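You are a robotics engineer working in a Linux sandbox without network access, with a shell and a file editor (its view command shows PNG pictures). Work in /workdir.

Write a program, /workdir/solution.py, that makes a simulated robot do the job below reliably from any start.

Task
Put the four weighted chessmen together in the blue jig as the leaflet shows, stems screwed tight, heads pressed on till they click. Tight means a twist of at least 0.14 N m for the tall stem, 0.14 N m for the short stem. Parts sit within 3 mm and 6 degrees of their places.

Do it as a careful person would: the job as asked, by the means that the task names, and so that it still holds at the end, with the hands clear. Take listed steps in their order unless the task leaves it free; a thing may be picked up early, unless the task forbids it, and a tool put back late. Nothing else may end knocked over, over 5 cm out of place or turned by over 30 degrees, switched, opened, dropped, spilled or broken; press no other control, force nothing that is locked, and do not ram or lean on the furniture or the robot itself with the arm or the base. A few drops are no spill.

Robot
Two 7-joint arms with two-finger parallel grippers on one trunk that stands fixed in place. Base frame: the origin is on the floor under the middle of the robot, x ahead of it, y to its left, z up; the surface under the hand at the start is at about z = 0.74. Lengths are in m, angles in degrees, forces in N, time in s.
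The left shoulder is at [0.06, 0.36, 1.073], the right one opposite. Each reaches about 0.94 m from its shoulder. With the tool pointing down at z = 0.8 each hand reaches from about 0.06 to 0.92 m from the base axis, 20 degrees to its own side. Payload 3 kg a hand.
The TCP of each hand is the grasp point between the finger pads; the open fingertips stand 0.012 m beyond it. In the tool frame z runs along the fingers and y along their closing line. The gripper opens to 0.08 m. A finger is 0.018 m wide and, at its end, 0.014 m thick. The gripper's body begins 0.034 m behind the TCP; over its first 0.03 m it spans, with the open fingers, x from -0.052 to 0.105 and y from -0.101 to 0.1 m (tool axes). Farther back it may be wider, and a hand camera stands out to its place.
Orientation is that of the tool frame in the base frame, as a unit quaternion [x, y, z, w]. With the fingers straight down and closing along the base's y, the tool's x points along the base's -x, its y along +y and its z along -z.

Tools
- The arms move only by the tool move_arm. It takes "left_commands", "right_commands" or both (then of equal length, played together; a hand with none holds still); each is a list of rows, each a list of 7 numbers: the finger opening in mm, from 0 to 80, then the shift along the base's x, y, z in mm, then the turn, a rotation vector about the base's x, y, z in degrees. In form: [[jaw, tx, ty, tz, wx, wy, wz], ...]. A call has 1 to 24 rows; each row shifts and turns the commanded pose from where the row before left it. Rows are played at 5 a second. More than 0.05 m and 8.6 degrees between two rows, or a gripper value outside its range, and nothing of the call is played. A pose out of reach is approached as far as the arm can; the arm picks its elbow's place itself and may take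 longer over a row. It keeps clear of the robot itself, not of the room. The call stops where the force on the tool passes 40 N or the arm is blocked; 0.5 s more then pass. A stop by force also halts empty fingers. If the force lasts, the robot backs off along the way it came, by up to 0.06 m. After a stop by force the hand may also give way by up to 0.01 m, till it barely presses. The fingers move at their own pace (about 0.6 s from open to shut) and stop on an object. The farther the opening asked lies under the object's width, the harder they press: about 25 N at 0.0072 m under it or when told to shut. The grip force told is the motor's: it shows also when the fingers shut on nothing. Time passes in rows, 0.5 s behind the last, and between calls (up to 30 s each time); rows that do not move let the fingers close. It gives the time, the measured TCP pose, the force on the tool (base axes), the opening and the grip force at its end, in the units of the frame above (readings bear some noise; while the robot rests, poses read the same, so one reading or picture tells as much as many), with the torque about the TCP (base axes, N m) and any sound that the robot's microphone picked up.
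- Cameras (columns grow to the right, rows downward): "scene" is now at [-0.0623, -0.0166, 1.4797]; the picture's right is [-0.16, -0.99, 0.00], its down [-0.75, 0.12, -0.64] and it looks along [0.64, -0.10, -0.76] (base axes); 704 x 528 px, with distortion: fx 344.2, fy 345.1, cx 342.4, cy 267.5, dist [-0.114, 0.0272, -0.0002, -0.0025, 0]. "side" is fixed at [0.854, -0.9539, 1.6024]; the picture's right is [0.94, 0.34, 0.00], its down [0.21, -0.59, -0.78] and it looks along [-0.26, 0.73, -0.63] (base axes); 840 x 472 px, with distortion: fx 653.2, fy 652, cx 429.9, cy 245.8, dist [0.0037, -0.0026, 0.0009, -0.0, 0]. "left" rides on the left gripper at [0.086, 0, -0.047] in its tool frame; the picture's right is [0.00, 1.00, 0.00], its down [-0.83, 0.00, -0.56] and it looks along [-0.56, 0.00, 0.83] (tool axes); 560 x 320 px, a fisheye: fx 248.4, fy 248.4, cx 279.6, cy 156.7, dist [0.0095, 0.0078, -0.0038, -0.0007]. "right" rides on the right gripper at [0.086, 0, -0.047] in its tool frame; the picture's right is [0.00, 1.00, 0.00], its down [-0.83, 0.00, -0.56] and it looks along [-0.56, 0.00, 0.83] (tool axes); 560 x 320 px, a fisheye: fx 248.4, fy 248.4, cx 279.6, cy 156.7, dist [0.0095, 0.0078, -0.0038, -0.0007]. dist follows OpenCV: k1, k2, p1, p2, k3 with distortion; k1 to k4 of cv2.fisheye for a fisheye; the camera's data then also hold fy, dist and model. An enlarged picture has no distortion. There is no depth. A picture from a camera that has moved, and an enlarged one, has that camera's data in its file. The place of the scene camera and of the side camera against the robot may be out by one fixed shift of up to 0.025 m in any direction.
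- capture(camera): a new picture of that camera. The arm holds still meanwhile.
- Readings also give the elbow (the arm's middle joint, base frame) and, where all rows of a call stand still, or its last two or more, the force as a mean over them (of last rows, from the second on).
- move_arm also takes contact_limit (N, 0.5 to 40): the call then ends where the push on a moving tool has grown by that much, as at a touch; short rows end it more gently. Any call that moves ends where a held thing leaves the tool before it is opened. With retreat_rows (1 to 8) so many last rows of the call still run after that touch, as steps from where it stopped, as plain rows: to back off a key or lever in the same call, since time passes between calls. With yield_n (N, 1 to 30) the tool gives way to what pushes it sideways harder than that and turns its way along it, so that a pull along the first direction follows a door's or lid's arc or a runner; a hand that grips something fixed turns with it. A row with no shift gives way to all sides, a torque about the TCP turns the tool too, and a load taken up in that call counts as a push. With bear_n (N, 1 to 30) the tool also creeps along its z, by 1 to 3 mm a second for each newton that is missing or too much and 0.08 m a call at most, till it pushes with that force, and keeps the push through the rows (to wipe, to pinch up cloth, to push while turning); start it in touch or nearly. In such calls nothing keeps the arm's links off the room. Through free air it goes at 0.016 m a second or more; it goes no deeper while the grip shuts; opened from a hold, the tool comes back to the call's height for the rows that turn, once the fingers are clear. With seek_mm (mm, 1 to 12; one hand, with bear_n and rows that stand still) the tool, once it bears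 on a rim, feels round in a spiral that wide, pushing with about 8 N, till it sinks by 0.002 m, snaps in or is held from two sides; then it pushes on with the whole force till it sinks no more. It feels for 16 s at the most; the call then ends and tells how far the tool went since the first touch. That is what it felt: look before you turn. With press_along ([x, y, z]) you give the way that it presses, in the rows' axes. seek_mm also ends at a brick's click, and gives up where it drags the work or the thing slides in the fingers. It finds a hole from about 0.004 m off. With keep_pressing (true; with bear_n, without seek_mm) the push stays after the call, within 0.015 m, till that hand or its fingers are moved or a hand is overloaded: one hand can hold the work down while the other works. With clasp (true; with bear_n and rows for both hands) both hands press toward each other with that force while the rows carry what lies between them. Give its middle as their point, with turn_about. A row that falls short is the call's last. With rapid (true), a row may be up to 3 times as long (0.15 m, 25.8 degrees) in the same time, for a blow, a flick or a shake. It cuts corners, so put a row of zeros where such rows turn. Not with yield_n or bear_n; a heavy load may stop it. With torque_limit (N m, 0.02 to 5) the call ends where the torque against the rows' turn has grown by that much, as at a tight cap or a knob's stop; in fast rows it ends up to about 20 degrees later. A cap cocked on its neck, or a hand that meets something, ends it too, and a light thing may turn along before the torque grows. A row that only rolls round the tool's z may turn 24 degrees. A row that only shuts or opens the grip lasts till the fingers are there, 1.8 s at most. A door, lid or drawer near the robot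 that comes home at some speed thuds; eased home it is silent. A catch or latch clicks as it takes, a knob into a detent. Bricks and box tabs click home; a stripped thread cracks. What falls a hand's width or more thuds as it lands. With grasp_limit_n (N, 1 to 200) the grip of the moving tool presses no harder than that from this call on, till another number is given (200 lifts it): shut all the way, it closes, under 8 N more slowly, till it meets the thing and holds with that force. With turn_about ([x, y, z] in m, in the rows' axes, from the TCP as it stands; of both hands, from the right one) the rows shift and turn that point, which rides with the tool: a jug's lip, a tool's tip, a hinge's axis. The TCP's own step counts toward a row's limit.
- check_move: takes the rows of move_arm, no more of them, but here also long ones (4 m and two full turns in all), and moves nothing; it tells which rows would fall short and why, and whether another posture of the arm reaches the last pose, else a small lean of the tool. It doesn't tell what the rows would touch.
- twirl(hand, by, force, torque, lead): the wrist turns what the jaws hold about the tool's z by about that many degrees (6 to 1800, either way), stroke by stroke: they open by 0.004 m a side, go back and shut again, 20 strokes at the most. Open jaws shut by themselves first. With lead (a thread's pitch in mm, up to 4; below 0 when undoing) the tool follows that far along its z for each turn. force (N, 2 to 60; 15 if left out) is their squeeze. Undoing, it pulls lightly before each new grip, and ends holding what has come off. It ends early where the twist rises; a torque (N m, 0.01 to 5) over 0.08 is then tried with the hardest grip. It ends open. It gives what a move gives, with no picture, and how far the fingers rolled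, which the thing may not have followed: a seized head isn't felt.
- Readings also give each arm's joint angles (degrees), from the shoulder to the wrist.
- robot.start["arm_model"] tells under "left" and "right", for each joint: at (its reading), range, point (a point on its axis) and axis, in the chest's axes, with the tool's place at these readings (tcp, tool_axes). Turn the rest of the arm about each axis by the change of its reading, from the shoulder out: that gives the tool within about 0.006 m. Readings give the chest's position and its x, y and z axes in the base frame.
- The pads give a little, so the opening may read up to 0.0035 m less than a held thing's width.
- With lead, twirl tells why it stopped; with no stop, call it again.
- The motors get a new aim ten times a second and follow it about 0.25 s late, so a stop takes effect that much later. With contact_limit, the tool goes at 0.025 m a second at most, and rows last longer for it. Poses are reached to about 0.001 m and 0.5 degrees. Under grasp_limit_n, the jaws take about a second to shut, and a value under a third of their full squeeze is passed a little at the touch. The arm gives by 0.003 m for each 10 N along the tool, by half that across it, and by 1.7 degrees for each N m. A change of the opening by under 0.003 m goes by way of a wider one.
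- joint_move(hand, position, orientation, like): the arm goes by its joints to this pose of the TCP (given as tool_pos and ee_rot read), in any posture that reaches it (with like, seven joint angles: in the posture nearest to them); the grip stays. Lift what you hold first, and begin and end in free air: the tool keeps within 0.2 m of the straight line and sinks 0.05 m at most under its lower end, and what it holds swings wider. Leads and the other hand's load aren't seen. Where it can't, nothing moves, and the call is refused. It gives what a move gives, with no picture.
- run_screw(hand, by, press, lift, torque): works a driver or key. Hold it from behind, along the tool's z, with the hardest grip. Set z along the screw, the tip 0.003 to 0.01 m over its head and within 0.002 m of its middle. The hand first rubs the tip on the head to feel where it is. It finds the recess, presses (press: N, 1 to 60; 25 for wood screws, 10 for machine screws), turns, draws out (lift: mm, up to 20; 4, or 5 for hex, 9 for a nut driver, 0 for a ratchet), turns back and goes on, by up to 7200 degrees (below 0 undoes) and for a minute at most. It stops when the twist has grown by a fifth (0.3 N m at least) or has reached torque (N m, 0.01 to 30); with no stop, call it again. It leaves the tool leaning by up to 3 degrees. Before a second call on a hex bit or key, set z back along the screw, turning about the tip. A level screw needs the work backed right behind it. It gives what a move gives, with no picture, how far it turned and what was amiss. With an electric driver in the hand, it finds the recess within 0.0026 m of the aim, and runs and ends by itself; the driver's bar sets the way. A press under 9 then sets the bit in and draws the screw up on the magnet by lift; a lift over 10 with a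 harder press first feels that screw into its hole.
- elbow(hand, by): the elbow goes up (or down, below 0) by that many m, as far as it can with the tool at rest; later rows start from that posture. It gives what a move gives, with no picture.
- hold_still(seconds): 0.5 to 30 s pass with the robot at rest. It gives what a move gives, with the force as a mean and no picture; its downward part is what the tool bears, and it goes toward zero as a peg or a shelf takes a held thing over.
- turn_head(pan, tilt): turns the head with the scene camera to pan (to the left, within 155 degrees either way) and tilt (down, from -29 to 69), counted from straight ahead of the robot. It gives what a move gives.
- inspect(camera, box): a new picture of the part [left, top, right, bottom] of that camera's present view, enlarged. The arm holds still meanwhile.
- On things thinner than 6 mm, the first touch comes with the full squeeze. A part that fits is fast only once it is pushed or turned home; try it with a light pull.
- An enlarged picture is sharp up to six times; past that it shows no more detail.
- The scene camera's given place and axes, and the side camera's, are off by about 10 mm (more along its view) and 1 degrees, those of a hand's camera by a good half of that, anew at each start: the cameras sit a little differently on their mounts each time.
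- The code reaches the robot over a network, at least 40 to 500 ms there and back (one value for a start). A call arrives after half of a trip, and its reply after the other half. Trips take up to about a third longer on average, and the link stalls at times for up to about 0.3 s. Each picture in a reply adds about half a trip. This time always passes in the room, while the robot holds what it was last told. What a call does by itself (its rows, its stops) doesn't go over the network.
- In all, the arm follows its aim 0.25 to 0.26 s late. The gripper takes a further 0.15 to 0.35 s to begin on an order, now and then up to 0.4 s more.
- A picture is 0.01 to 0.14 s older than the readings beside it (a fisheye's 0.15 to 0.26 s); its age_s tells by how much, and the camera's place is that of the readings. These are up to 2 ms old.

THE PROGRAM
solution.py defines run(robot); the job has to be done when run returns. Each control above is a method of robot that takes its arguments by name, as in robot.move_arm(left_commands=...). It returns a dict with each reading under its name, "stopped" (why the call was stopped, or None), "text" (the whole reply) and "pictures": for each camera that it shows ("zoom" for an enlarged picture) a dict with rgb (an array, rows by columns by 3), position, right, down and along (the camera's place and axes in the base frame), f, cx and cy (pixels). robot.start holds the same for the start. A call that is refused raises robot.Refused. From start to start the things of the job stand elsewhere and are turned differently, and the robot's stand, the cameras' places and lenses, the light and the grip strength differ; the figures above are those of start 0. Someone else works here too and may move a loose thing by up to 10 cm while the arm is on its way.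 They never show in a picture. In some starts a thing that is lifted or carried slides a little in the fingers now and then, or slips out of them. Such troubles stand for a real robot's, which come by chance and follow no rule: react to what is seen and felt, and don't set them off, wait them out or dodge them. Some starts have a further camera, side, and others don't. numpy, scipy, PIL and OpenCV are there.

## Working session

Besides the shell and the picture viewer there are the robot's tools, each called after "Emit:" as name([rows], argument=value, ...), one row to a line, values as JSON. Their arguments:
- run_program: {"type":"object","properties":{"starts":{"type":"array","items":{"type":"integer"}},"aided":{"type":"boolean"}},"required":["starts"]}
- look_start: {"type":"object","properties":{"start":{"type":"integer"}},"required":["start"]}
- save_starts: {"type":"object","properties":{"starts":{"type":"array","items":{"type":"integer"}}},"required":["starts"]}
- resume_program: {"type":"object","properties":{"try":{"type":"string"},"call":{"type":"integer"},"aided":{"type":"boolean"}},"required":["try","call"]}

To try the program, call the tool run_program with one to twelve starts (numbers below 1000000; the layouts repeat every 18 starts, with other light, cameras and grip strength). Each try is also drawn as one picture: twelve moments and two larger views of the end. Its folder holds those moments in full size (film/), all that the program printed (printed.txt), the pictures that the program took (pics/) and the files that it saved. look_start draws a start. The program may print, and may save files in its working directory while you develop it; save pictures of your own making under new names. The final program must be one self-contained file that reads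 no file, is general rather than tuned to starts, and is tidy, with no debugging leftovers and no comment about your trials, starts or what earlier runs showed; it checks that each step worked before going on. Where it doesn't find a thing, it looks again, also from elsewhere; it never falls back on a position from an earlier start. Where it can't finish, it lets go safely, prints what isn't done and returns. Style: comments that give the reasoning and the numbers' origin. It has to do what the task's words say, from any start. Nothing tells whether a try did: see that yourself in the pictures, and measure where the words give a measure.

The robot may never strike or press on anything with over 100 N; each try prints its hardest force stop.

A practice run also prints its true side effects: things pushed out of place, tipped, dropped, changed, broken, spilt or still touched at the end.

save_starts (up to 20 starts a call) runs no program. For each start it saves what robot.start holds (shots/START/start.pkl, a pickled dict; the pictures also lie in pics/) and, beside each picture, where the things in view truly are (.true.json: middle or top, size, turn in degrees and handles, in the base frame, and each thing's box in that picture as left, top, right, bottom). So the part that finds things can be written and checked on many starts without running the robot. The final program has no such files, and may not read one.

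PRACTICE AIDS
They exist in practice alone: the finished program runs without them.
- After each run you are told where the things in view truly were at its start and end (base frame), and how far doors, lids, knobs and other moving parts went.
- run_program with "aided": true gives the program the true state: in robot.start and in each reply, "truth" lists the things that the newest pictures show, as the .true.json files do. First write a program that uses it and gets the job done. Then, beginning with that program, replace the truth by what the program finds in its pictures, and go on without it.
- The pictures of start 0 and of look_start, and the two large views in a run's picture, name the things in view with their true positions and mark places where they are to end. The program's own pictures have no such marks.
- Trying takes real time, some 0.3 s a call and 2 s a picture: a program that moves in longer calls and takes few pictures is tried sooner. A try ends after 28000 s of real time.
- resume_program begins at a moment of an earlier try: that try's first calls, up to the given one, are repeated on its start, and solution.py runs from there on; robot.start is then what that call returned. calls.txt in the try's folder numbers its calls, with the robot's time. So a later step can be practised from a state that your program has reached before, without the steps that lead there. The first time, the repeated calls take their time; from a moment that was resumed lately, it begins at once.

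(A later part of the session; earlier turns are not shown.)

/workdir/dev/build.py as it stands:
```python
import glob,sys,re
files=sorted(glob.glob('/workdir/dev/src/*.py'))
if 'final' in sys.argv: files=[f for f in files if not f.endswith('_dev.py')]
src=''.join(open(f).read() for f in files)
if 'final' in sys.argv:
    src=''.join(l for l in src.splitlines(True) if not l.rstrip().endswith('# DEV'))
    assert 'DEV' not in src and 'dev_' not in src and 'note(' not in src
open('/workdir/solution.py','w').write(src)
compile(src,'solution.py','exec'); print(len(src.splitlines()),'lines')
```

Emit:
run_program(starts=[1000,1002,1012,1013,1014,1015,1016,1017,1018,1020,1022,1025], aided=true)

```text
start 1000: the program ran to its end; ended at 1879 s after 961 calls; force stops 0; side effects: none; picture: runs/032_start1000/film.png
truly, at the start (base frame, m): large foot middle [0.674, 0.4, 0.757], turned -173.0 degrees; large steel weight middle [0.345, 0.344, 0.745], turned 153.0 degrees; large foot middle [0.76, 0.524, 0.757], turned -153.0 degrees; large steel weight middle [0.786, 0.066, 0.745], turned 16.0 degrees; small foot middle [0.464, 0.156, 0.757], turned -41.0 degrees; small steel weight middle [0.561, 0.372, 0.745], turned -124.0 degrees; small foot middle [0.803, 0.339, 0.757], turned 110.0 degrees; small steel weight middle [0.672, 0.203, 0.745], turned -22.0 degrees; tall stem middle [0.686, -0.168, 0.78], turned 121.0 degrees; king head middle [0.601, -0.056, 0.771], turned 8.0 degrees; tall stem middle [0.454, -0.243, 0.78], turned 55.0 degrees; queen head middle [0.691, 0.258, 0.756], turned -92.0 degrees; short stem middle [0.757, -0.264, 0.77], turned 164.0 degrees; bishop head middle [0.736, 0.304, 0.756], turned -109.0 degrees; short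 stem middle [0.522, -0.144, 0.77], turned -110.0 degrees; rook head middle [0.706, 0.216, 0.754], turned -69.0 degrees
truly, at the end (base frame, m): large foot middle [0.594, 0.164, 0.765], turned -152.0 degrees; large steel weight middle [0.594, 0.165, 0.767], turned 152.0 degrees; large foot middle [0.594, 0.088, 0.765], turned 149.0 degrees; large steel weight middle [0.594, 0.088, 0.767], turned 1.0 degrees; small foot middle [0.594, 0.012, 0.765], turned -28.0 degrees; small steel weight middle [0.594, 0.012, 0.767], turned -121.0 degrees; small foot middle [0.594, -0.064, 0.765], turned 90.0 degrees; small steel weight middle [0.595, -0.064, 0.767], turned -21.0 degrees; tall stem middle [0.594, 0.164, 0.802], turned 66.0 degrees; king head middle [0.594, 0.164, 0.857], turned 89.0 degrees; tall stem middle [0.594, 0.088, 0.802], turned 0.0 degrees; queen head middle [0.594, 0.088, 0.85], turned -89.0 degrees; short stem middle [0.594, 0.012, 0.792], turned 128.0 degrees; bishop head middle [0.594, 0.012, 0.83], turned -89.0 degrees; short stem middle [0.594, -0.064, 0.792], turned -164.0 degrees; rook head middle [0.594, -0.064, 0.828], turned -90.0 degrees
All four chessmen stand finished in the jig. The stems took a twist of (N m): rook 0.26, bishop 0.37, queen 0.29, king 0.23.

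start 1002: the program ran to its end; ended at 1621 s after 1103 calls; force stops 0; side effects: none; picture: runs/032_start1002/film.png
truly, at the start (base frame, m): large foot middle [0.758, 0.441, 0.757], turned -47.0 degrees; large steel weight middle [0.674, 0.415, 0.745], turned 63.0 degrees; large foot middle [0.671, 0.289, 0.757], turned 87.0 degrees; large steel weight middle [0.58, 0.15, 0.745], turned 72.0 degrees; small foot middle [0.557, 0.284, 0.757], turned 119.0 degrees; small steel weight middle [0.735, 0.351, 0.745], turned -98.0 degrees; small foot middle [0.792, 0.289, 0.757], turned 110.0 degrees; small steel weight middle [0.868, 0.289, 0.745], turned -79.0 degrees; tall stem middle [0.586, -0.185, 0.78], turned -55.0 degrees; king head middle [0.767, -0.041, 0.763], turned -31.0 degrees; tall stem middle [0.928, -0.229, 0.78], turned 94.0 degrees; queen head middle [0.766, -0.207, 0.756], turned -139.0 degrees; short stem middle [0.782, -0.126, 0.77], turned -129.0 degrees; bishop head middle [0.531, 0.204, 0.756], turned 14.0 degrees; short stem middle [0.798, -0.423, 0.77], turned 89.0 degrees; rook head middle [0.859, 0.107, 0.762], turned 126.0 degrees
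truly, at the end (base frame, m): large foot middle [0.694, 0.164, 0.765], turned -31.0 degrees; large steel weight middle [0.694, 0.164, 0.767], turned 61.0 degrees; large foot middle [0.694, 0.088, 0.765], turned 88.0 degrees; large steel weight middle [0.694, 0.088, 0.767], turned 70.0 degrees; small foot middle [0.694, 0.012, 0.765], turned 88.0 degrees; small steel weight middle [0.693, 0.012, 0.767], turned -92.0 degrees; small foot middle [0.694, -0.064, 0.765], turned 90.0 degrees; tall stem middle [0.694, 0.164, 0.802], turned -109.0 degrees; king head middle [0.694, 0.164, 0.857], turned -92.0 degrees; tall stem middle [0.694, 0.088, 0.802], turned 38.0 degrees; queen head middle [0.694, 0.088, 0.85], turned -135.0 degrees; short stem middle [0.694, 0.012, 0.792], turned 174.0 degrees; bishop head middle [0.694, 0.012, 0.83], turned -91.0 degrees; short stem middle [0.694, -0.064, 0.792], turned 35.0 degrees; rook head middle [0.694, -0.064, 0.828], turned 90.0 degrees
Trying again: the black short stem is not where it was seen.
All four chessmen stand finished in the jig. The stems took a twist of (N m): rook 0.34, bishop 0.26, queen 0.25, king 0.25.

start 1012: the program ran to its end; ended at 2055 s after 1286 calls; force stops 0; side effects: none; picture: runs/032_start1012/film.png
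truly, at the start (base frame, m): large foot middle [0.839, 0.216, 0.757], turned 165.0 degrees; large steel weight middle [0.5, -0.002, 0.745], turned 37.0 degrees; large foot middle [0.616, 0.198, 0.757], turned 39.0 degrees; large steel weight middle [0.515, 0.283, 0.745], turned 33.0 degrees; small foot middle [0.536, 0.118, 0.757], turned -99.0 degrees; small steel weight middle [0.453, 0.224, 0.745], turned -135.0 degrees; small foot middle [0.473, -0.136, 0.757], turned -39.0 degrees; small steel weight middle [0.754, 0.244, 0.745], turned -75.0 degrees; tall stem middle [0.474, -0.254, 0.78], turned 172.0 degrees; king head middle [0.556, -0.309, 0.763], turned 157.0 degrees; tall stem middle [0.838, -0.354, 0.78], turned -96.0 degrees; queen head middle [0.794, 0.043, 0.756], turned -65.0 degrees; short stem middle [0.417, -0.201, 0.77], turned 101.0 degrees; bishop head middle [0.44, -0.072, 0.756], turned 167.0 degrees; short stem middle [0.615, -0.422, 0.77], turned 21.0 degrees; rook head middle [0.721, 0.169, 0.754], turned 121.0 degrees
truly, at the end (base frame, m): large foot middle [0.594, 0.014, 0.765], turned 150.0 degrees; large steel weight middle [0.594, -0.062, 0.767], turned 36.0 degrees; large foot middle [0.594, -0.062, 0.765], turned 29.0 degrees; large steel weight middle [0.594, 0.014, 0.767], turned 46.0 degrees; small foot middle [0.594, -0.138, 0.765], turned -88.0 degrees; small steel weight middle [0.594, -0.214, 0.767], turned -149.0 degrees; small foot middle [0.594, -0.214, 0.765], turned -91.0 degrees; small steel weight middle [0.594, -0.138, 0.767], turned -75.0 degrees; tall stem middle [0.594, 0.014, 0.802], turned 119.0 degrees; king head middle [0.594, 0.014, 0.857], turned 90.0 degrees; tall stem middle [0.594, -0.062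, 0.802], turned -151.0 degrees; queen head middle [0.594, -0.062, 0.85], turned -44.0 degrees; short stem middle [0.594, -0.138, 0.792], turned 50.0 degrees; bishop head middle [0.594, -0.139, 0.83], turned -89.0 degrees; short stem middle [0.594, -0.214, 0.792], turned -31.0 degrees; rook head middle [0.594, -0.214, 0.828], turned 90.0 degrees
Trying again: the fingers did not find the steel small weight.
Trying again: the left hand was stopped: stopped in row 15 (left hand): the held thing left the tool; the commanded pose is now the measured one.
All four chessmen stand finished in the jig. The stems took a twist of (N m): rook 0.23, bishop 0.25, queen 0.23, king 0.24.

start 1013: the program ran to its end; ended at 1441 s after 845 calls; force stops 0; side effects: none; picture: runs/032_start1013/film.png
truly, at the start (base frame, m): large foot middle [0.752, 0.318, 0.757], turned 5.0 degrees; large steel weight middle [0.765, -0.112, 0.745], turned -110.0 degrees; large foot middle [0.498, 0.177, 0.757], turned -171.0 degrees; large steel weight middle [0.448, 0.102, 0.745], turned -9.0 degrees; small foot middle [0.683, 0.246, 0.757], turned 169.0 degrees; small steel weight middle [0.687, 0.315, 0.745], turned 14.0 degrees; small foot middle [0.684, 0.062, 0.757], turned 172.0 degrees; small steel weight middle [0.733, 0.142, 0.745], turned -120.0 degrees; tall stem middle [0.536, -0.332, 0.78], turned -14.0 degrees; king head middle [0.453, -0.181, 0.763], turned 83.0 degrees; tall stem middle [0.7, -0.311, 0.78], turned -114.0 degrees; queen head middle [0.427, -0.081, 0.756], turned -70.0 degrees; short stem middle [0.448, 0.001, 0.77], turned 106.0 degrees; bishop head middle [0.569, -0.387, 0.756], turned 177.0 degrees; short stem middle [0.718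, -0.385, 0.77], turned -62.0 degrees; rook head middle [0.508, 0.021, 0.754], turned 137.0 degrees
truly, at the end (base frame, m): large foot middle [0.594, 0.014, 0.765], turned -31.0 degrees; large steel weight middle [0.594, -0.062, 0.767], turned -110.0 degrees; large foot middle [0.594, -0.062, 0.765], turned -151.0 degrees; large steel weight middle [0.594, 0.014, 0.767], turned -11.0 degrees; small foot middle [0.594, -0.138, 0.765], turned 152.0 degrees; small steel weight middle [0.594, -0.138, 0.767], turned 16.0 degrees; small foot middle [0.594, -0.214, 0.765], turned 149.0 degrees; small steel weight middle [0.594, -0.214, 0.767], turned -122.0 degrees; tall stem middle [0.594, 0.014, 0.802], turned -70.0 degrees; king head middle [0.594, 0.014, 0.857], turned 89.0 degrees; tall stem middle [0.594, -0.062, 0.802], turned -170.0 degrees; queen head middle [0.594, -0.062, 0.85], turned -90.0 degrees; short stem middle [0.594, -0.138, 0.792], turned 54.0 degrees; bishop head middle [0.594, -0.138, 0.83], turned -90.0 degrees; short stem middle [0.594, -0.214, 0.792], turned -116.0 degrees; rook head middle [0.594, -0.214, 0.828], turned -179.0 degrees
All four chessmen stand finished in the jig. The stems took a twist of (N m): rook 0.25, bishop 0.27, queen 0.32, king 0.23.

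start 1014: the program ran to its end; ended at 1733 s after 1039 calls; force stops 0; side effects: none; picture: runs/032_start1014/film.png
truly, at the start (base frame, m): large foot middle [0.482, 0.405, 0.757], turned 141.0 degrees; large steel weight middle [0.738, 0.201, 0.745], turned -113.0 degrees; large foot middle [0.598, 0.323, 0.757], turned -133.0 degrees; large steel weight middle [0.468, 0.202, 0.745], turned 154.0 degrees; small foot middle [0.692, 0.379, 0.757], turned -111.0 degrees; small steel weight middle [0.765, 0.455, 0.745], turned -51.0 degrees; small foot middle [0.832, 0.456, 0.757], turned 10.0 degrees; small steel weight middle [0.522, 0.153, 0.745], turned -57.0 degrees; tall stem middle [0.496, 0.006, 0.78], turned -2.0 degrees; king head middle [0.5, -0.227, 0.763], turned -138.0 degrees; tall stem middle [0.712, -0.205, 0.78], turned 177.0 degrees; queen head middle [0.581, 0.172, 0.756], turned 162.0 degrees; short stem middle [0.507, -0.283, 0.77], turned -87.0 degrees; bishop head middle [0.707, 0.103, 0.756], turned -89.0 degrees; short stem middle [0.708, -0.104, 0.77], turned 167.0 degrees; rook head middle [0.56, -0.148, 0.754], turned 82.0 degrees
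truly, at the end (base frame, m): large foot middle [0.644, 0.164, 0.765], turned 152.0 degrees; large steel weight middle [0.645, 0.088, 0.767], turned -117.0 degrees; large foot middle [0.644, 0.088, 0.765], turned -152.0 degrees; large steel weight middle [0.644, 0.164, 0.767], turned 155.0 degrees; small foot middle [0.644, 0.012, 0.765], turned -92.0 degrees; small steel weight middle [0.644, 0.012, 0.767], turned -54.0 degrees; small foot middle [0.644, -0.064, 0.765], turned 30.0 degrees; small steel weight middle [0.644, -0.064, 0.767], turned -58.0 degrees; tall stem middle [0.644, 0.164, 0.802], turned -53.0 degrees; king head middle [0.644, 0.164, 0.857], turned -91.0 degrees; tall stem middle [0.644, 0.088, 0.802], turned 121.0 degrees; queen head middle [0.644, 0.088, 0.85], turned 179.0 degrees; short stem middle [0.644, 0.012, 0.792], turned -144.0 degrees; bishop head middle [0.644, 0.012, 0.83], turned -92.0 degrees; short stem middle [0.644, -0.064, 0.792], turned 113.0 degrees; rook head middle [0.644, -0.064, 0.828], turned 89.0 degrees
Trying again: the white king head does not stay turned as in the leaflet.
All four chessmen stand finished in the jig. The stems took a twist of (N m): rook 0.32, bishop 0.26, queen 0.23, king 0.25.

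start 1015: the program ran to its end; ended at 1714 s after 964 calls; force stops 0; side effects: none; picture: runs/032_start1015/film.png
truly, at the start (base frame, m): large foot middle [0.568, 0.464, 0.757], turned 47.0 degrees; large steel weight middle [0.528, 0.31, 0.745], turned 142.0 degrees; large foot middle [0.693, 0.21, 0.757], turned 44.0 degrees; large steel weight middle [0.583, 0.288, 0.745], turned -58.0 degrees; small foot middle [0.432, 0.026, 0.757], turned -171.0 degrees; small steel weight middle [0.663, 0.384, 0.745], turned -68.0 degrees; small foot middle [0.752, 0.322, 0.757], turned 158.0 degrees; small steel weight middle [0.459, 0.241, 0.745], turned -10.0 degrees; tall stem middle [0.635, -0.35, 0.78], turned 27.0 degrees; king head middle [0.756, -0.157, 0.763], turned 110.0 degrees; tall stem middle [0.465, -0.226, 0.78], turned -102.0 degrees; queen head middle [0.715, 0.139, 0.756], turned 81.0 degrees; short stem middle [0.479, -0.095, 0.77], turned -26.0 degrees; bishop head middle [0.529, 0.05, 0.756], turned -33.0 degrees; short stem middle [0.832, -0.289, 0.77], turned 128.0 degrees; rook head middle [0.786, 0.142, 0.754], turned 44.0 degrees
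truly, at the end (base frame, m): large foot middle [0.594, 0.114, 0.765], turned 28.0 degrees; large steel weight middle [0.594, 0.114, 0.767], turned 142.0 degrees; large foot middle [0.594, 0.038, 0.765], turned 29.0 degrees; large steel weight middle [0.595, 0.038, 0.767], turned -58.0 degrees; small foot middle [0.594, -0.038, 0.765], turned -152.0 degrees; small steel weight middle [0.594, -0.038, 0.767], turned -70.0 degrees; small foot middle [0.594, -0.114, 0.765], turned 149.0 degrees; small steel weight middle [0.595, -0.115, 0.767], turned -11.0 degrees; tall stem middle [0.594, 0.114, 0.802], turned -29.0 degrees; king head middle [0.594, 0.114, 0.857], turned 91.0 degrees; tall stem middle [0.594, 0.038, 0.802], turned -157.0 degrees; queen head middle [0.594, 0.038, 0.85], turned 90.0 degrees; short stem middle [0.594, -0.038, 0.792], turned -82.0 degrees; bishop head middle [0.594, -0.038, 0.83], turned -91.0 degrees; short stem middle [0.594, -0.114, 0.792], turned 74.0 degrees; rook head middle [0.594, -0.114, 0.828], turned 1.0 degrees
Trying again: the fingers did not find the black short stem.
All four chessmen stand finished in the jig. The stems took a twist of (N m): rook 0.23, bishop 0.22, queen 0.28, king 0.31.

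start 1016: the program ran to its end; ended at 2070 s after 1115 calls; force stops 0; side effects: none; picture: runs/032_start1016/film.png
truly, at the start (base frame, m): large foot middle [0.692, 0.09, 0.757], turned -35.0 degrees; large steel weight middle [0.614, 0.209, 0.745], turned 172.0 degrees; large foot middle [0.473, -0.092, 0.757], turned -157.0 degrees; large steel weight middle [0.603, -0.338, 0.745], turned -160.0 degrees; small foot middle [0.775, 0.127, 0.757], turned 128.0 degrees; small steel weight middle [0.435, 0.116, 0.745], turned -156.0 degrees; small foot middle [0.484, -0.013, 0.757], turned -91.0 degrees; small steel weight middle [0.495, 0.243, 0.745], turned -153.0 degrees; tall stem middle [0.721, -0.395, 0.78], turned -22.0 degrees; king head middle [0.749, -0.221, 0.763], turned -5.0 degrees; tall stem middle [0.414, -0.386, 0.78], turned 100.0 degrees; queen head middle [0.814, -0.077, 0.756], turned -44.0 degrees; short stem middle [0.533, -0.519, 0.77], turned 180.0 degrees; bishop head middle [0.725, -0.111, 0.764], turned -75.0 degrees; short stem middle [0.789, -0.277, 0.77], turned -158.0 degrees; rook head middle [0.509, -0.157, 0.754], turned -107.0 degrees
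truly, at the end (base frame, m): large foot middle [0.594, 0.014, 0.765], turned -30.0 degrees; large steel weight middle [0.594, -0.062, 0.767], turned 172.0 degrees; large foot middle [0.594, -0.062, 0.765], turned -151.0 degrees; large steel weight middle [0.594, 0.014, 0.767], turned -160.0 degrees; small foot middle [0.594, -0.138, 0.765], turned 89.0 degrees; small steel weight middle [0.595, -0.214, 0.767], turned -156.0 degrees; small foot middle [0.594, -0.214, 0.765], turned -90.0 degrees; small steel weight middle [0.594, -0.138, 0.767], turned -168.0 degrees; tall stem middle [0.594, 0.014, 0.802], turned -76.0 degrees; king head middle [0.594, 0.014, 0.857], turned -90.0 degrees; tall stem middle [0.594, -0.062, 0.802], turned 60.0 degrees; queen head middle [0.594, -0.062, 0.85], turned -44.0 degrees; short stem middle [0.594, -0.138, 0.792], turned 126.0 degrees; bishop head middle [0.594, -0.138, 0.83], turned -88.0 degrees; short stem middle [0.594, -0.214, 0.792], turned 147.0 degrees; rook head middle [0.594, -0.214, 0.828], turned -90.0 degrees
Trying again: the right hand was stopped: stopped in row 23 (right hand): the held thing left the tool; the commanded pose is now the measured one.
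All four chessmen stand finished in the jig. The stems took a twist of (N m): rook 0.21, bishop 0.25, queen 0.39, king 0.27.

start 1017: the program ran to its end; ended at 1924 s after 1044 calls; force stops 0; side effects: none; picture: runs/032_start1017/film.png
truly, at the start (base frame, m): large foot middle [0.811, 0.27, 0.757], turned 135.0 degrees; large steel weight middle [0.583, 0.223, 0.745], turned 142.0 degrees; large foot middle [0.401, 0.008, 0.757], turned 41.0 degrees; large steel weight middle [0.578, 0.165, 0.745], turned 160.0 degrees; small foot middle [0.67, 0.39, 0.757], turned 106.0 degrees; small steel weight middle [0.388, 0.198, 0.745], turned 21.0 degrees; small foot middle [0.462, 0.26, 0.757], turned 19.0 degrees; small steel weight middle [0.693, 0.171, 0.745], turned -169.0 degrees; tall stem middle [0.692, -0.228, 0.78], turned 86.0 degrees; king head middle [0.748, 0.149, 0.763], turned -48.0 degrees; tall stem middle [0.643, -0.289, 0.78], turned 64.0 degrees; queen head middle [0.431, -0.18, 0.756], turned 78.0 degrees; short stem middle [0.765, -0.122, 0.77], turned 71.0 degrees; bishop head middle [0.515, -0.072, 0.756], turned -6.0 degrees; short stem middle [0.658, -0.349, 0.77], turned -170.0 degrees; rook head middle [0.66, 0.001, 0.754], turned 175.0 degrees
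truly, at the end (base frame, m): large foot middle [0.594, 0.064, 0.765], turned 152.0 degrees; large steel weight middle [0.594, 0.064, 0.767], turned 144.0 degrees; large foot middle [0.594, -0.012, 0.765], turned 29.0 degrees; large steel weight middle [0.594, -0.012, 0.767], turned 159.0 degrees; small foot middle [0.594, -0.088, 0.765], turned 88.0 degrees; small steel weight middle [0.594, -0.088, 0.767], turned 19.0 degrees; small foot middle [0.594, -0.164, 0.765], turned 29.0 degrees; small steel weight middle [0.594, -0.164, 0.767], turned -172.0 degrees; tall stem middle [0.594, 0.064, 0.802], turned 34.0 degrees; king head middle [0.594, 0.064, 0.857], turned -89.0 degrees; tall stem middle [0.594, -0.012, 0.802], turned 9.0 degrees; queen head middle [0.594, -0.012, 0.85], turned 90.0 degrees; short stem middle [0.594, -0.088, 0.792], turned 105.0 degrees; bishop head middle [0.594, -0.088, 0.83], turned -88.0 degrees; short stem middle [0.594, -0.164, 0.792], turned 136.0 degrees; rook head middle [0.594, -0.164, 0.828], turned 89.0 degrees
Trying again: the left hand was stopped: stopped in row 13 (left hand): the held thing left the tool; the commanded pose is now the measured one.
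All four chessmen stand finished in the jig. The stems took a twist of (N m): rook 0.23, bishop 0.23, queen 0.26, king 0.25.

start 1018: the program ran to its end; ended at 1738 s after 1111 calls; force stops 0; side effects: none; picture: runs/032_start1018/film.png
truly, at the start (base frame, m): large foot middle [0.674, 0.4, 0.757], turned -173.0 degrees; large steel weight middle [0.346, 0.343, 0.745], turned 153.0 degrees; large foot middle [0.76, 0.523, 0.757], turned -153.0 degrees; large steel weight middle [0.786, 0.065, 0.745], turned 16.0 degrees; small foot middle [0.464, 0.155, 0.757], turned -41.0 degrees; small steel weight middle [0.562, 0.372, 0.745], turned -124.0 degrees; small foot middle [0.803, 0.339, 0.757], turned 110.0 degrees; small steel weight middle [0.672, 0.202, 0.745], turned -22.0 degrees; tall stem middle [0.686, -0.168, 0.78], turned 121.0 degrees; king head middle [0.601, -0.056, 0.771], turned 8.0 degrees; tall stem middle [0.454, -0.243, 0.78], turned 55.0 degrees; queen head middle [0.691, 0.258, 0.756], turned -92.0 degrees; short stem middle [0.756, -0.264, 0.77], turned 164.0 degrees; bishop head middle [0.736, 0.303, 0.756], turned -109.0 degrees; short stem middle [0.522, -0.144, 0.77], turned -110.0 degrees; rook head middle [0.706, 0.215, 0.754], turned -69.0 degrees
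truly, at the end (base frame, m): large foot middle [0.594, 0.164, 0.765], turned -151.0 degrees; large steel weight middle [0.594, 0.164, 0.767], turned 149.0 degrees; large foot middle [0.594, 0.088, 0.765], turned -151.0 degrees; large steel weight middle [0.594, 0.087, 0.767], turned 0.0 degrees; small foot middle [0.594, 0.012, 0.765], turned -28.0 degrees; small steel weight middle [0.594, 0.012, 0.767], turned -121.0 degrees; small foot middle [0.594, -0.064, 0.765], turned 89.0 degrees; small steel weight middle [0.594, -0.064, 0.767], turned -24.0 degrees; tall stem middle [0.594, 0.164, 0.802], turned 67.0 degrees; king head middle [0.594, 0.164, 0.857], turned 91.0 degrees; tall stem middle [0.594, 0.088, 0.802], turned -1.0 degrees; queen head middle [0.594, 0.088, 0.85], turned -90.0 degrees; short stem middle [0.594, 0.012, 0.792], turned 126.0 degrees; bishop head middle [0.594, 0.012, 0.83], turned -91.0 degrees; short stem middle [0.594, -0.064, 0.792], turned -166.0 degrees; rook head middle [0.594, -0.064, 0.828], turned -90.0 degrees
Trying again: the left hand was stopped: stopped in row 1 (left hand): the held thing left the tool; the commanded pose is now the measured one.
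All four chessmen stand finished in the jig. The stems took a twist of (N m): rook 0.24, bishop 0.39, queen 0.45, king 0.29.

start 1020: the program ran to its end; ended at 1713 s after 1116 calls; force stops 0; side effects: none; picture: runs/032_start1020/film.png
truly, at the start (base frame, m): large foot middle [0.757, 0.441, 0.757], turned -46.0 degrees; large steel weight middle [0.674, 0.415, 0.745], turned 63.0 degrees; large foot middle [0.671, 0.289, 0.757], turned 87.0 degrees; large steel weight middle [0.58, 0.151, 0.745], turned 72.0 degrees; small foot middle [0.557, 0.284, 0.757], turned 119.0 degrees; small steel weight middle [0.735, 0.351, 0.745], turned -98.0 degrees; small foot middle [0.792, 0.289, 0.757], turned 110.0 degrees; small steel weight middle [0.868, 0.289, 0.745], turned -79.0 degrees; tall stem middle [0.586, -0.184, 0.78], turned -55.0 degrees; king head middle [0.767, -0.041, 0.763], turned -31.0 degrees; tall stem middle [0.928, -0.229, 0.78], turned 94.0 degrees; queen head middle [0.766, -0.207, 0.756], turned -139.0 degrees; short stem middle [0.782, -0.125, 0.77], turned -129.0 degrees; bishop head middle [0.531, 0.204, 0.756], turned 14.0 degrees; short stem middle [0.798, -0.422, 0.77], turned 89.0 degrees; rook head middle [0.859, 0.108, 0.762], turned 126.0 degrees
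truly, at the end (base frame, m): large foot middle [0.694, 0.164, 0.765], turned -31.0 degrees; large steel weight middle [0.694, 0.164, 0.767], turned 62.0 degrees; large foot middle [0.694, 0.088, 0.765], turned 89.0 degrees; large steel weight middle [0.694, 0.088, 0.767], turned 75.0 degrees; small foot middle [0.694, 0.012, 0.765], turned 88.0 degrees; small steel weight middle [0.694, 0.013, 0.767], turned -100.0 degrees; small foot middle [0.694, -0.064, 0.765], turned 90.0 degrees; small steel weight middle [0.694, -0.064, 0.767], turned -81.0 degrees; tall stem middle [0.694, 0.164, 0.802], turned -110.0 degrees; king head middle [0.694, 0.164, 0.857], turned -91.0 degrees; tall stem middle [0.694, 0.088, 0.802], turned 38.0 degrees; queen head middle [0.694, 0.088, 0.85], turned -134.0 degrees; short stem middle [0.694, 0.012, 0.792], turned 174.0 degrees; bishop head middle [0.694, 0.013, 0.83], turned -91.0 degrees; short stem middle [0.694, -0.064, 0.792], turned 35.0 degrees; rook head middle [0.694, -0.064, 0.828], turned 90.0 degrees
Trying again: the left hand was stopped: stopped in row 7 (left hand): the held thing left the tool; the commanded pose is now the measured one.
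All four chessmen stand finished in the jig. The stems took a twist of (N m): rook 0.32, bishop 0.24, queen 0.25, king 0.24.

start 1022: the program ran to its end; ended at 1765 s after 978 calls; force stops 0; side effects: none; picture: runs/032_start1022/film.png
truly, at the start (base frame, m): large foot middle [0.423, 0.296, 0.757], turned -168.0 degrees; large steel weight middle [0.769, 0.085, 0.745], turned 26.0 degrees; large foot middle [0.427, 0.171, 0.757], turned -14.0 degrees; large steel weight middle [0.689, 0.121, 0.745], turned 53.0 degrees; small foot middle [0.759, 0.278, 0.757], turned 168.0 degrees; small steel weight middle [0.661, 0.279, 0.745], turned -5.0 degrees; small foot middle [0.582, 0.223, 0.757], turned 123.0 degrees; small steel weight middle [0.533, -0.115, 0.745], turned 49.0 degrees; tall stem middle [0.365, -0.431, 0.78], turned -48.0 degrees; king head middle [0.506, 0.115, 0.763], turned 163.0 degrees; tall stem middle [0.553, -0.273, 0.78], turned 26.0 degrees; queen head middle [0.668, -0.312, 0.756], turned -113.0 degrees; short stem middle [0.439, -0.116, 0.77], turned 128.0 degrees; bishop head middle [0.719, 0.169, 0.756], turned -84.0 degrees; short stem middle [0.477, -0.195, 0.77], turned -175.0 degrees; rook head middle [0.745, -0.241, 0.754], turned -135.0 degrees
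truly, at the end (base frame, m): large foot middle [0.594, 0.064, 0.765], turned -151.0 degrees; large steel weight middle [0.594, 0.064, 0.767], turned 25.0 degrees; large foot middle [0.594, -0.012, 0.765], turned -31.0 degrees; large steel weight middle [0.594, -0.012, 0.767], turned 54.0 degrees; small foot middle [0.594, -0.088, 0.765], turned 148.0 degrees; small steel weight middle [0.594, -0.087, 0.767], turned -5.0 degrees; small foot middle [0.594, -0.164, 0.765], turned 150.0 degrees; small steel weight middle [0.595, -0.163, 0.767], turned -10.0 degrees; tall stem middle [0.594, 0.064, 0.802], turned -103.0 degrees; king head middle [0.594, 0.064, 0.857], turned 91.0 degrees; tall stem middle [0.594, -0.012, 0.802], turned -28.0 degrees; queen head middle [0.594, -0.012, 0.85], turned -90.0 degrees; short stem middle [0.594, -0.088, 0.792], turned 72.0 degrees; bishop head middle [0.594, -0.088, 0.83], turned -88.0 degrees; short stem middle [0.594, -0.164, 0.792], turned 117.0 degrees; rook head middle [0.594, -0.164, 0.828], turned -89.0 degrees
All four chessmen stand finished in the jig. The stems took a twist of (N m): rook 0.27, bishop 0.23, queen 0.28, king 0.26.

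start 1025: the program ran to its end; ended at 1608 s after 1002 calls; force stops 0; side effects: none; picture: runs/032_start1025/film.png
truly, at the start (base frame, m): large foot middle [0.447, 0.169, 0.757], turned 65.0 degrees; large steel weight middle [0.723, 0.388, 0.745], turned 119.0 degrees; large foot middle [0.735, 0.175, 0.757], turned 55.0 degrees; large steel weight middle [0.846, 0.353, 0.745], turned -15.0 degrees; small foot middle [0.39, 0.257, 0.757], turned -25.0 degrees; small steel weight middle [0.65, 0.38, 0.745], turned -54.0 degrees; small foot middle [0.45, 0.001, 0.757], turned -174.0 degrees; small steel weight middle [0.802, 0.145, 0.745], turned -148.0 degrees; tall stem middle [0.641, -0.36, 0.78], turned -50.0 degrees; king head middle [0.669, 0.259, 0.763], turned -26.0 degrees; tall stem middle [0.414, -0.058, 0.78], turned -88.0 degrees; queen head middle [0.721, 0.066, 0.764], turned 58.0 degrees; short stem middle [0.517, -0.157, 0.77], turned -4.0 degrees; bishop head middle [0.795, -0.028, 0.756], turned -3.0 degrees; short stem middle [0.556, -0.293, 0.77], turned 180.0 degrees; rook head middle [0.513, 0.035, 0.754], turned 141.0 degrees
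truly, at the end (base frame, m): large foot middle [0.594, 0.164, 0.765], turned 89.0 degrees; large steel weight middle [0.595, 0.088, 0.767], turned 119.0 degrees; large foot middle [0.594, 0.088, 0.765], turned 30.0 degrees; large steel weight middle [0.594, 0.164, 0.767], turned -17.0 degrees; small foot middle [0.594, 0.012, 0.765], turned -32.0 degrees; small steel weight middle [0.594, 0.012, 0.767], turned -56.0 degrees; small foot middle [0.594, -0.064, 0.765], turned -150.0 degrees; small steel weight middle [0.595, -0.064, 0.767], turned -148.0 degrees; tall stem middle [0.594, 0.164, 0.802], turned -105.0 degrees; king head middle [0.594, 0.164, 0.857], turned -89.0 degrees; tall stem middle [0.594, 0.088, 0.802], turned -143.0 degrees; queen head middle [0.594, 0.088, 0.85], turned 45.0 degrees; short stem middle [0.594, 0.012, 0.792], turned -60.0 degrees; bishop head middle [0.594, 0.012, 0.83], turned -89.0 degrees; short stem middle [0.594, -0.064, 0.792], turned 126.0 degrees; rook head middle [0.594, -0.064, 0.828], turned 180.0 degrees
All four chessmen stand finished in the jig. The stems took a twist of (N m): rook 0.28, bishop 0.21, queen 0.24, king 0.25.
```

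```bash
cd /workdir && ls runs | tail -20 && python3 dev/build.py final && wc -l solution.py && awk 'length>120' solution.py | wc -l && grep -n -i -E "DEV|truth|debug|open\(|pickle|imwrite" solution.py | head -20
```

```text
029_start1006
029_start1007
029_start1008
029_start1009
029_start1010
029_start1011
030_start1000
031_start1000
032_start1000
032_start1002
032_start1012
032_start1013
032_start1014
032_start1015
032_start1016
032_start1017
032_start1018
032_start1020
032_start1022
032_start1025
1975 lines
1975 solution.py
0
```

```bash
cd /workdir && cat dev/keep.sh; cat dev/lg.sh; grep -n -i -E "does not stay|stay turned" -B12 -A12 runs/032_start1014/log.txt | cut -c1-220 | head -80
```

```text
#!/bin/bash
# copies a batch's logs and pictures out of runs/
for d in /workdir/runs/$1_start*; do s=${d##*start}; mkdir -p /workdir/data/$1/$s; cp -r $d/log.txt $d/data.pkl $d/pics $d/printed.txt /workdir/data/$1/$s/ 2>/dev/null; done
#!/bin/bash
# lg.sh run start from to width
awk -v a=${3:-0} -v b=${4:-99999} '$1>=a && $1<=b' /workdir/data/$1/$2/log.txt | grep -v '^ *[0-9.]*   \. ' | sed 's/array(\(\[[^]]*\]\))/\1/g; s/  */ /g; s/^ //; s/ rack [^ ]* missing/ missing/; s/\] \[\[.*/]/; s/\] \[\]$/]/' | awk '$2=="stock"{k=$0; sub(/^[^ ]* /,"",k); if(k==p)next; p=k} $2=="examined" && ($0 !~ /score 0\.[4-9]/){next} {print}' | cut -c1-${5:-200}
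979-1706.0   . l [644.2 163.5 859.9 -66.9  -0.1] F [-0.2  0.8 -0.5] Tz 0.01 o 40.5 q [ 15. 112. -41.] 
980-1707.0   . l [645.7 163.9 861.3 -66.6   0. ] F [-0.2 -0.2 -0.7] Tz -0.01 o 40.5 q [ 15. 112. -40.] 
981-1708.2   . l [644.6 165.2 860.3 -66.6  -0.2] F [0.6 0.7 0.2] Tz 0.0 o 40.5 q [ 15. 112. -41.] 
982-1709.1   . l [644.3 164.  859.9 -66.6  -0.2] F [0.4 0.2 0.1] Tz 0.02 o 40.5 q [ 15. 112. -41.] 
983-1710.0   . l [645.6 164.2 859.8 -66.6  -0.2] F [ 0.2 -0.1  0.1] Tz 0.02 o 40.5 q [ 15. 112. -41.] 
984-1711.0   . l [644.5 163.7 859.6 -66.6  -0.2] F [-0.4  0.2  0.7] Tz -0.02 o 40.5 q [ 15. 112. -40.] 
985-1712.0   . l [644.6 163.7 859.5 -66.6  -0.2] F [ 0.7  0.1 -0.4] Tz -0.01 o 40.5 q [ 15. 112. -40.] 
986-1713.3   . l [644.6 163.7 859.5 -66.6  -0.2] F [ 0.1 -0.1  0.5] Tz 0.03 o 24.8 q [ 15. 112. -40.] 
987-1713.3 gripped white king head width 26.0 opening 24.8
988-1714.5   . l [644.8 164.1 859.6 -60.7  -0.1] F [0.9 0.9 0.6] Tz -0.01 o 24.8 q [ 14. 112. -35.] 
989-1715.6   . l [644.8 164.  859.6 -60.7  -0.1] F [ 0.5 -0.7  0.2] Tz -0.01 o 40.5 q [ 14. 112. -35.] 
990-1717.2   . l [644.4 164.2 899.4 -60.7  -0.1] F [ 0.9 -0.6 -0.1] Tz 0.02 o 40.5 q [ 15. 112. -36.] 
991:1717.2 TROUBLE ('king',) the white king head does not stay turned as in the leaflet
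992-1718.4   . l [644.3 164.1 899.3 -60.7  -0.1] F [0.  0.7 0.1] Tz -0.02 o 40.5 q [ 15. 112. -36.] 
993-1719.4   . l [644.4 164.1 899.3 -60.7  -0.1] F [ 0.2  0.5 -0.7] Tz 0.01 o 40.5 q [ 15. 112. -36.] 
994-1720.5   . l [644.2 164.6 930.1 -60.7  -0.2] F [ 0.2  0.  -0.2] Tz 0.0 o 40.5 q [ 16. 112. -37.] 
995-1721.5   . l [644.4 163.2 934.6 -60.7  -0.2] F [ 0.6 -0.1  0. ] Tz -0.02 o 40.5 q [ 16. 111. -37.] 
996-1722.8   . l [644.4 163.4 934.4 -60.7  -0.2] F [-0.7 -0.5  0.3] Tz 0.02 o 40.5 q [ 16. 111. -37.] 
997-1722.8 at home white king head pic 177 score 0.83 moved [0.  0.6 0.6] [ 0.1  0.1 -0. ] true-found [-0.6  0.1 -1.1] yaw -1 tilt 0
998-1722.8 turn error 1.9 0.49
999-1724.6   . l [644.8 162.7 935.  -60.7  -0. ] F [ 0.3  0.2 -0.1] Tz 0.03 o 40.5 q [ 16. 112. -37.] 
1000-1725.8   . l [645.2 162.9 999.7 -60.7   0.4] F [ 0.  -0.2 -0.1] Tz -0.01 o 40.5 q [ 17. 108. -39.] 
1001-1728.2   . l [ 379.6  480.1 1300.3   -0.1   -0.1] F [-0.8  0.3  0.7] Tz -0.03 o 40.5 q [ -0. 118. -21.] 
1002-1728.2 final black rook head pic 179 score 0.73 moved [ 0.4 -0.2  0.2] [ 0.1 -0.1  0. ] true-found [-0.6  0.9 -0.7] yaw -1 tilt 0
1003-1728.2 final white bishop head pic 180 score 0.65 moved [-0.7 -0.   0.2] [-0.2  0.3 -0. ] true-found [ 0.4  0.7 -0.7] yaw 178 tilt 1
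```

```bash
cd /workdir && dev/keep.sh 032; dev/lg.sh 032 1014 1600 1760 200; cat runs/032_start1014/printed.txt | tail -20 | cut -c1-200
```

```text
1609.1 in hand white king head pic 165 score 0.76 moved [0. 0. 0.] [0. 0. 0.] true-found [-1.2 0.6 -0.2] yaw 0 tilt 0
1622.3 touched at -0.0 [ 0.9 -1.1]
1625.1 pressed to -0.1 True
1630.7 at home white king head pic 167 score 0.79 moved [0.1 0.7 1. ] [ 0.1 0.1 -0. ] true-found [-0.7 0. -1.4] yaw 0 tilt 0
1633.7 at home white king head pic 169 score 0.8 moved [0. 0.7 1. ] [0. 0.2 0. ] true-found [-0.6 -0. -1.5] yaw 0 tilt 0
1633.7 turn error 7.9 0.57
1645.6 gripped white king head width 26.0 opening 24.4
1652.9 at home white king head pic 171 score 0.77 moved [0.2 0.7 0.2] [ 0.1 0.1 -0. ] true-found [-0.8 0. -0.7] yaw 7 tilt 0
1652.9 turn error -6.1 0.48
1667.1 gripped white king head width 25.83 opening 24.5
1674.4 at home white king head pic 173 score 0.81 moved [0.5 0.7 0.5] [0.1 0.1 0. ] true-found [-1.1 -0.1 -1. ] yaw 1 tilt 0
1674.4 turn error -8.1 0.45
1690.5 gripped white king head width 25.77 opening 24.6
1697.8 at home white king head pic 175 score 0.76 moved [0.3 0.7 0.5] [ 0.1 0.1 -0. ] true-found [-0.9 0. -0.9] yaw -7 tilt 0
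1697.8 turn error 5.9 0.46
1713.3 gripped white king head width 26.0 opening 24.8
1717.2 TROUBLE ('king',) the white king head does not stay turned as in the leaflet
1722.8 at home white king head pic 177 score 0.83 moved [0. 0.6 0.6] [ 0.1 0.1 -0. ] true-found [-0.6 0.1 -1.1] yaw -1 tilt 0
1722.8 turn error 1.9 0.49
1728.2 final black rook head pic 179 score 0.73 moved [ 0.4 -0.2 0.2] [ 0.1 -0.1 0. ] true-found [-0.6 0.9 -0.7] yaw -1 tilt 0
1728.2 final white bishop head pic 180 score 0.65 moved [-0.7 -0. 0.2] [-0.2 0.3 -0. ] true-found [ 0.4 0.7 -0.7] yaw 178 tilt 1
1728.2 final black queen head pic 181 score 0.74 moved [ 0.5 -0.1 0.2] [ 0.3 0.3 -0. ] true-found [-0.9 0.8 -1.2] yaw -1 tilt 0
1728.2 final white king head pic 182 score 0.78 moved [-0.5 -0.3 0.3] [-0.4 1.2 -0. ] true-found [-0.1 0.9 -0.8] yaw -1 tilt 0
1728.2 END cpu 119.14 pictures 182
Trying again: the white king head does not stay turned as in the leaflet.
All four chessmen stand finished in the jig. The stems took a twist of (N m): rook 0.32, bishop 0.26, queen 0.23, king 0.25.
```

```bash
cd /workdir && grep -n "does not stay turned" -B60 -A12 solution.py
```

```text
1855-        hand = next((hand for hand in self.hands if not hand.parked and length(hand.at[:2] - home.at[:2]) < 20),
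1856-                    self.nearer_hand(home.at))
1857-        role, middle = home.kind.role, hand.middle_yaw(home.at)
1858-        yaw = np.clip(hand.pose[3], middle - 120, middle + 120)
1859-        for spin in (0, 90, 180):
1860-            _, view = self.look_at(home, Grip(hand, home, middle + wrap(yaw + spin - middle, 270), 0))
1861-            slack = [0.5, 0.5, 2, 0.3, 0.3, 5 if role == 'foot' else 0.1]
1862-            found = max((fit(home.moved(home.at + UP * height), [view], slack, greys=True)
1863-                         for height in range(0, FIRST_MEETS[role] + 1, 5)), key=lambda thing: thing.score)
1864-            # What lies below a missing part shares a third of its outline at most.
1865-            if found.score > 0.45 and tone_fits(found, [view]):
1866-                yield hand, found, view
1867-
1868-    def take_up_again(self, home):
1869-        """After a trouble, the hand to go on with if the part was left resting on its place, else None."""
1870-        hand, found, _ = next(self.sightings(home) if self.brought_home else iter(()), (None, None, None))
1871-        self.brought_home = False
1872-        if found and found.at[2] - home.at[2] < RESTS_AT[home.kind.role] + HEIGHT_TOLERANCE:
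1873-            for grip in grips(Room(self.table), hand, found, 0)[:1]:
1874-                self.table.loose = [part for part in self.table.loose if not part.overlaps(found)]
1875-                self.brought_home, hand.grip = True, grip
1876-                if home.kind.role == 'head':
1877-                    self.table.loose.append(found)
1878-                    self.grasp(found, grip)
1879-                return hand
1880-        self.survey([found] if found else [])
1881-        return None
1882-
1883-    def install(self, name, stage):
1884-        """Puts a part in its place, fastens it, and checks in a picture that it is down."""
1885-        home = self.table.home(name, stage)
1886-        hand = self.take_up_again(home) if self.in_doubt else None
1887-        if hand is None:
1888-            hand = self.fetch(home)
1889-            self.insert(hand, home)
1890-        if home.kind.role == 'stem':
1891-            self.twists[name] = self.screw_tight(hand, home)
1892-        elif home.kind.role == 'head':
1893-            self.press_on(hand, home)
1894-        hand.leave(hand.grip.opening)
1895-        if not any(abs(found.at[2] - home.at[2]) < HEIGHT_TOLERANCE for _, found, _ in self.sightings(home)):
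1896-            raise Trouble(f'the {home} is not seen down on its place')
1897-        self.table.seated[name].append(home)
1898-        self.brought_home = False
1899-
1900-    def straighten(self, name):
1901-        """Turns a head, which stays free to turn on its peg, till its marks face as in the leaflet."""
1902-        home = self.table.home(name, 3)
1903-        for _ in range(4):
1904-            turned = ((hand, read_turn(found, view)) for hand, found, view in self.sightings(home))
1905-            hand, head = next((seen for seen in turned if seen[1]), (None, None))
1906-            if head is None:
1907-                raise Trouble(f'the turn of the {home} cannot be seen')
1908-            error = wrap(home.yaw - head.yaw, home.kind.period or 360)
1909-            if abs(error) < 3:
1910-                return
1911-            grip = Grip(hand, head, hand.middle_yaw(home.at) - error / 2, 0)
1912-            self.close_on(head, grip)
1913-            hand.follow(np.linspace(hand.pose, hand.pose + [0, 0, 0, error, 0], 3)[1:])
1914-            hand.leave(grip.opening)
1915:        raise Trouble(f'the {home} does not stay turned as in the leaflet')
1916-
1917-    def persist(self, step, *arguments):
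1918-        """Tries a step up to eight times. A picture with nothing to fit shows as an error in the arithmetic."""
1919-        for tries_left in range(7, -1, -1):
1920-            try:
1921-                if tries_left < 7:
1922-                    self.free_hands()
1923-                return step(*arguments)
1924-            except (Trouble, self.robot.Refused, ValueError, cv2.error) as trouble:
1925-                self.in_doubt = True
1926-                if not tries_left:
1927-                    raise Trouble(trouble) from trouble
```

```bash
cd /workdir && grep -n "def read_turn" -A62 solution.py
```

```text
523:def read_turn(head, view):
524-    """The upright head turned so that its marks lie on the picture's edges, or None where they don't show."""
525-    yaws = np.arange(head.kind.period or 360)
526-    marks = head.kind.marks.reshape(-1, 2, 3) @ np.array([about_z(-yaw) for yaw in yaws])[:, None]
527-    points = marks[:, :, 0] + head.at
528-    normals = unit(np.cross(marks[:, :, 1], points - view.eye))
529-    facing = (unit(marks[:, :, 0] * [1, 1, 0] + 3 * UP) * unit(view.eye - points)).sum(-1) > 0.15
530-    scores = np.zeros(len(yaws))
531-    # The head's own place is known to a few tenths, so the marks are also tried shifted by that much.
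532-    for shift in block((-0.3, 0, 0.3), np.linspace(-0.9, 0.9, 7), [0]) @ view.axes.T:
533-        inside, outside = (np.array([view.sample(layer, points + shift + side * normals)
534-                                     for layer in ('black', 'pocket')]) for side in (-0.4, 0.4))
535-        step = (outside - inside) / (outside + inside + 10)
536-        # The slit is darker than the mitre in all colours, and hidden on its far side.
537-        step = step.min(0) * facing if head.kind is BISHOP else abs(step).max(0)
538-        scores = np.maximum(scores, np.nan_to_num(np.clip(6 * step, 0, 1)).mean(1))
539-    best = gaussian_filter1d(scores, 2, mode='wrap').argmax()
540-    return head.moved(axes=about_z(yaws[best])) if scores[best] > 0.33 else None
541-
542-
543-def pocket_rims(jig, eye):
544-    points, normals = [], []
545-    for along, _, kinds in CHESSMEN.values():
546-        corners = jig.place(hexagon(kinds[0].grip_width + POCKET_PLAY, JIG.height) + [along, 0, 0])
547-        for a, b in zip(corners, np.roll(corners, -1, 0)):
548-            points.append(a + (b - a) * np.linspace(0.15, 0.85, 6)[:, None])
549-            normals.append(unit(np.cross(b - a, eye - points[-1])))
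550-    return np.vstack(points), np.vstack(normals)
551-
552-
553-def calibrate(jig, views):
554-    """The jig, on the table's true height, and each camera's true mount, from the jig's edges in all these views.
555-
556-    A wrong mount moves the jig differently in views with different wrist turns, which tells the two apart.
557-    The unknowns are six for the jig, six for each camera, and three for the noise in each view's axes."""
558-    cameras = sorted({view.camera for view in views})
559-    views = [view for view in views if any(view.shows(jig.place([x, 0, 0])) for x in (-114, 0, 114))]
560-    doubt = np.r_[50, 50, 1.5, 0.01, 0.01, 10, np.tile([12, 12, 12, 1, 1, 1], len(cameras)), [0.04] * 3 * len(views)]
561-    total = np.zeros(len(doubt))
562-    columns = [np.r_[6 + 6 * cameras.index(view.camera) + np.arange(6), 6 + 6 * len(cameras) + 3 * i + np.arange(3)]
563-               for i, view in enumerate(views)]
564-    for reach in (40, 25, 12, 6, 3, 1.5, 1, 1):
565-        found = []
566-        for view, own in zip(views, columns):
567-            view.correct(total[own[:6]] + np.r_[0, 0, 0, total[own[6:]]])
568-            points, normals = outline_of(jig, view)
569-            edges = [('blue', points, normals)]
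570-            if reach <= 3:
571-                # Shadow and reflection blur the lower edges, so the fine rounds take the top face alone.
572-                top = jig.local(points)[:, 2] > JIG.height - 0.1
573-                edges = [('blue', points[top], normals[top]), ('pocket', *pocket_rims(jig, view.eye))]
574-            for layer, points, normals in edges:
575-                misses, weights = find_edges(view, layer, points, normals, reach)
576-                rows = np.zeros((len(points), len(total)))
577-                rows[:, :6] = motion_rows(points, normals, jig.at)
578-                camera_rows = -motion_rows(points, normals, view.eye) @ np.kron(np.eye(2), view.axes)
579-                rows[:, own] = np.c_[camera_rows, camera_rows[:, 3:]]
580-                noise = math.hypot(0.07, 0.3 / view.sharpness(jig.at), reach / 10)
581-                found.append(np.c_[rows, misses, weights, 0 * misses + noise][~np.isnan(weights)])
582-        found = np.vstack(found)
583-        rows, (misses, weights, noise) = found[:, :-3], found[:, -3:].T
584-        change = solve_robustly(rows, misses, weights / 4, noise, np.diag(1 / doubt), -total / doubt)
585-        total += change
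```

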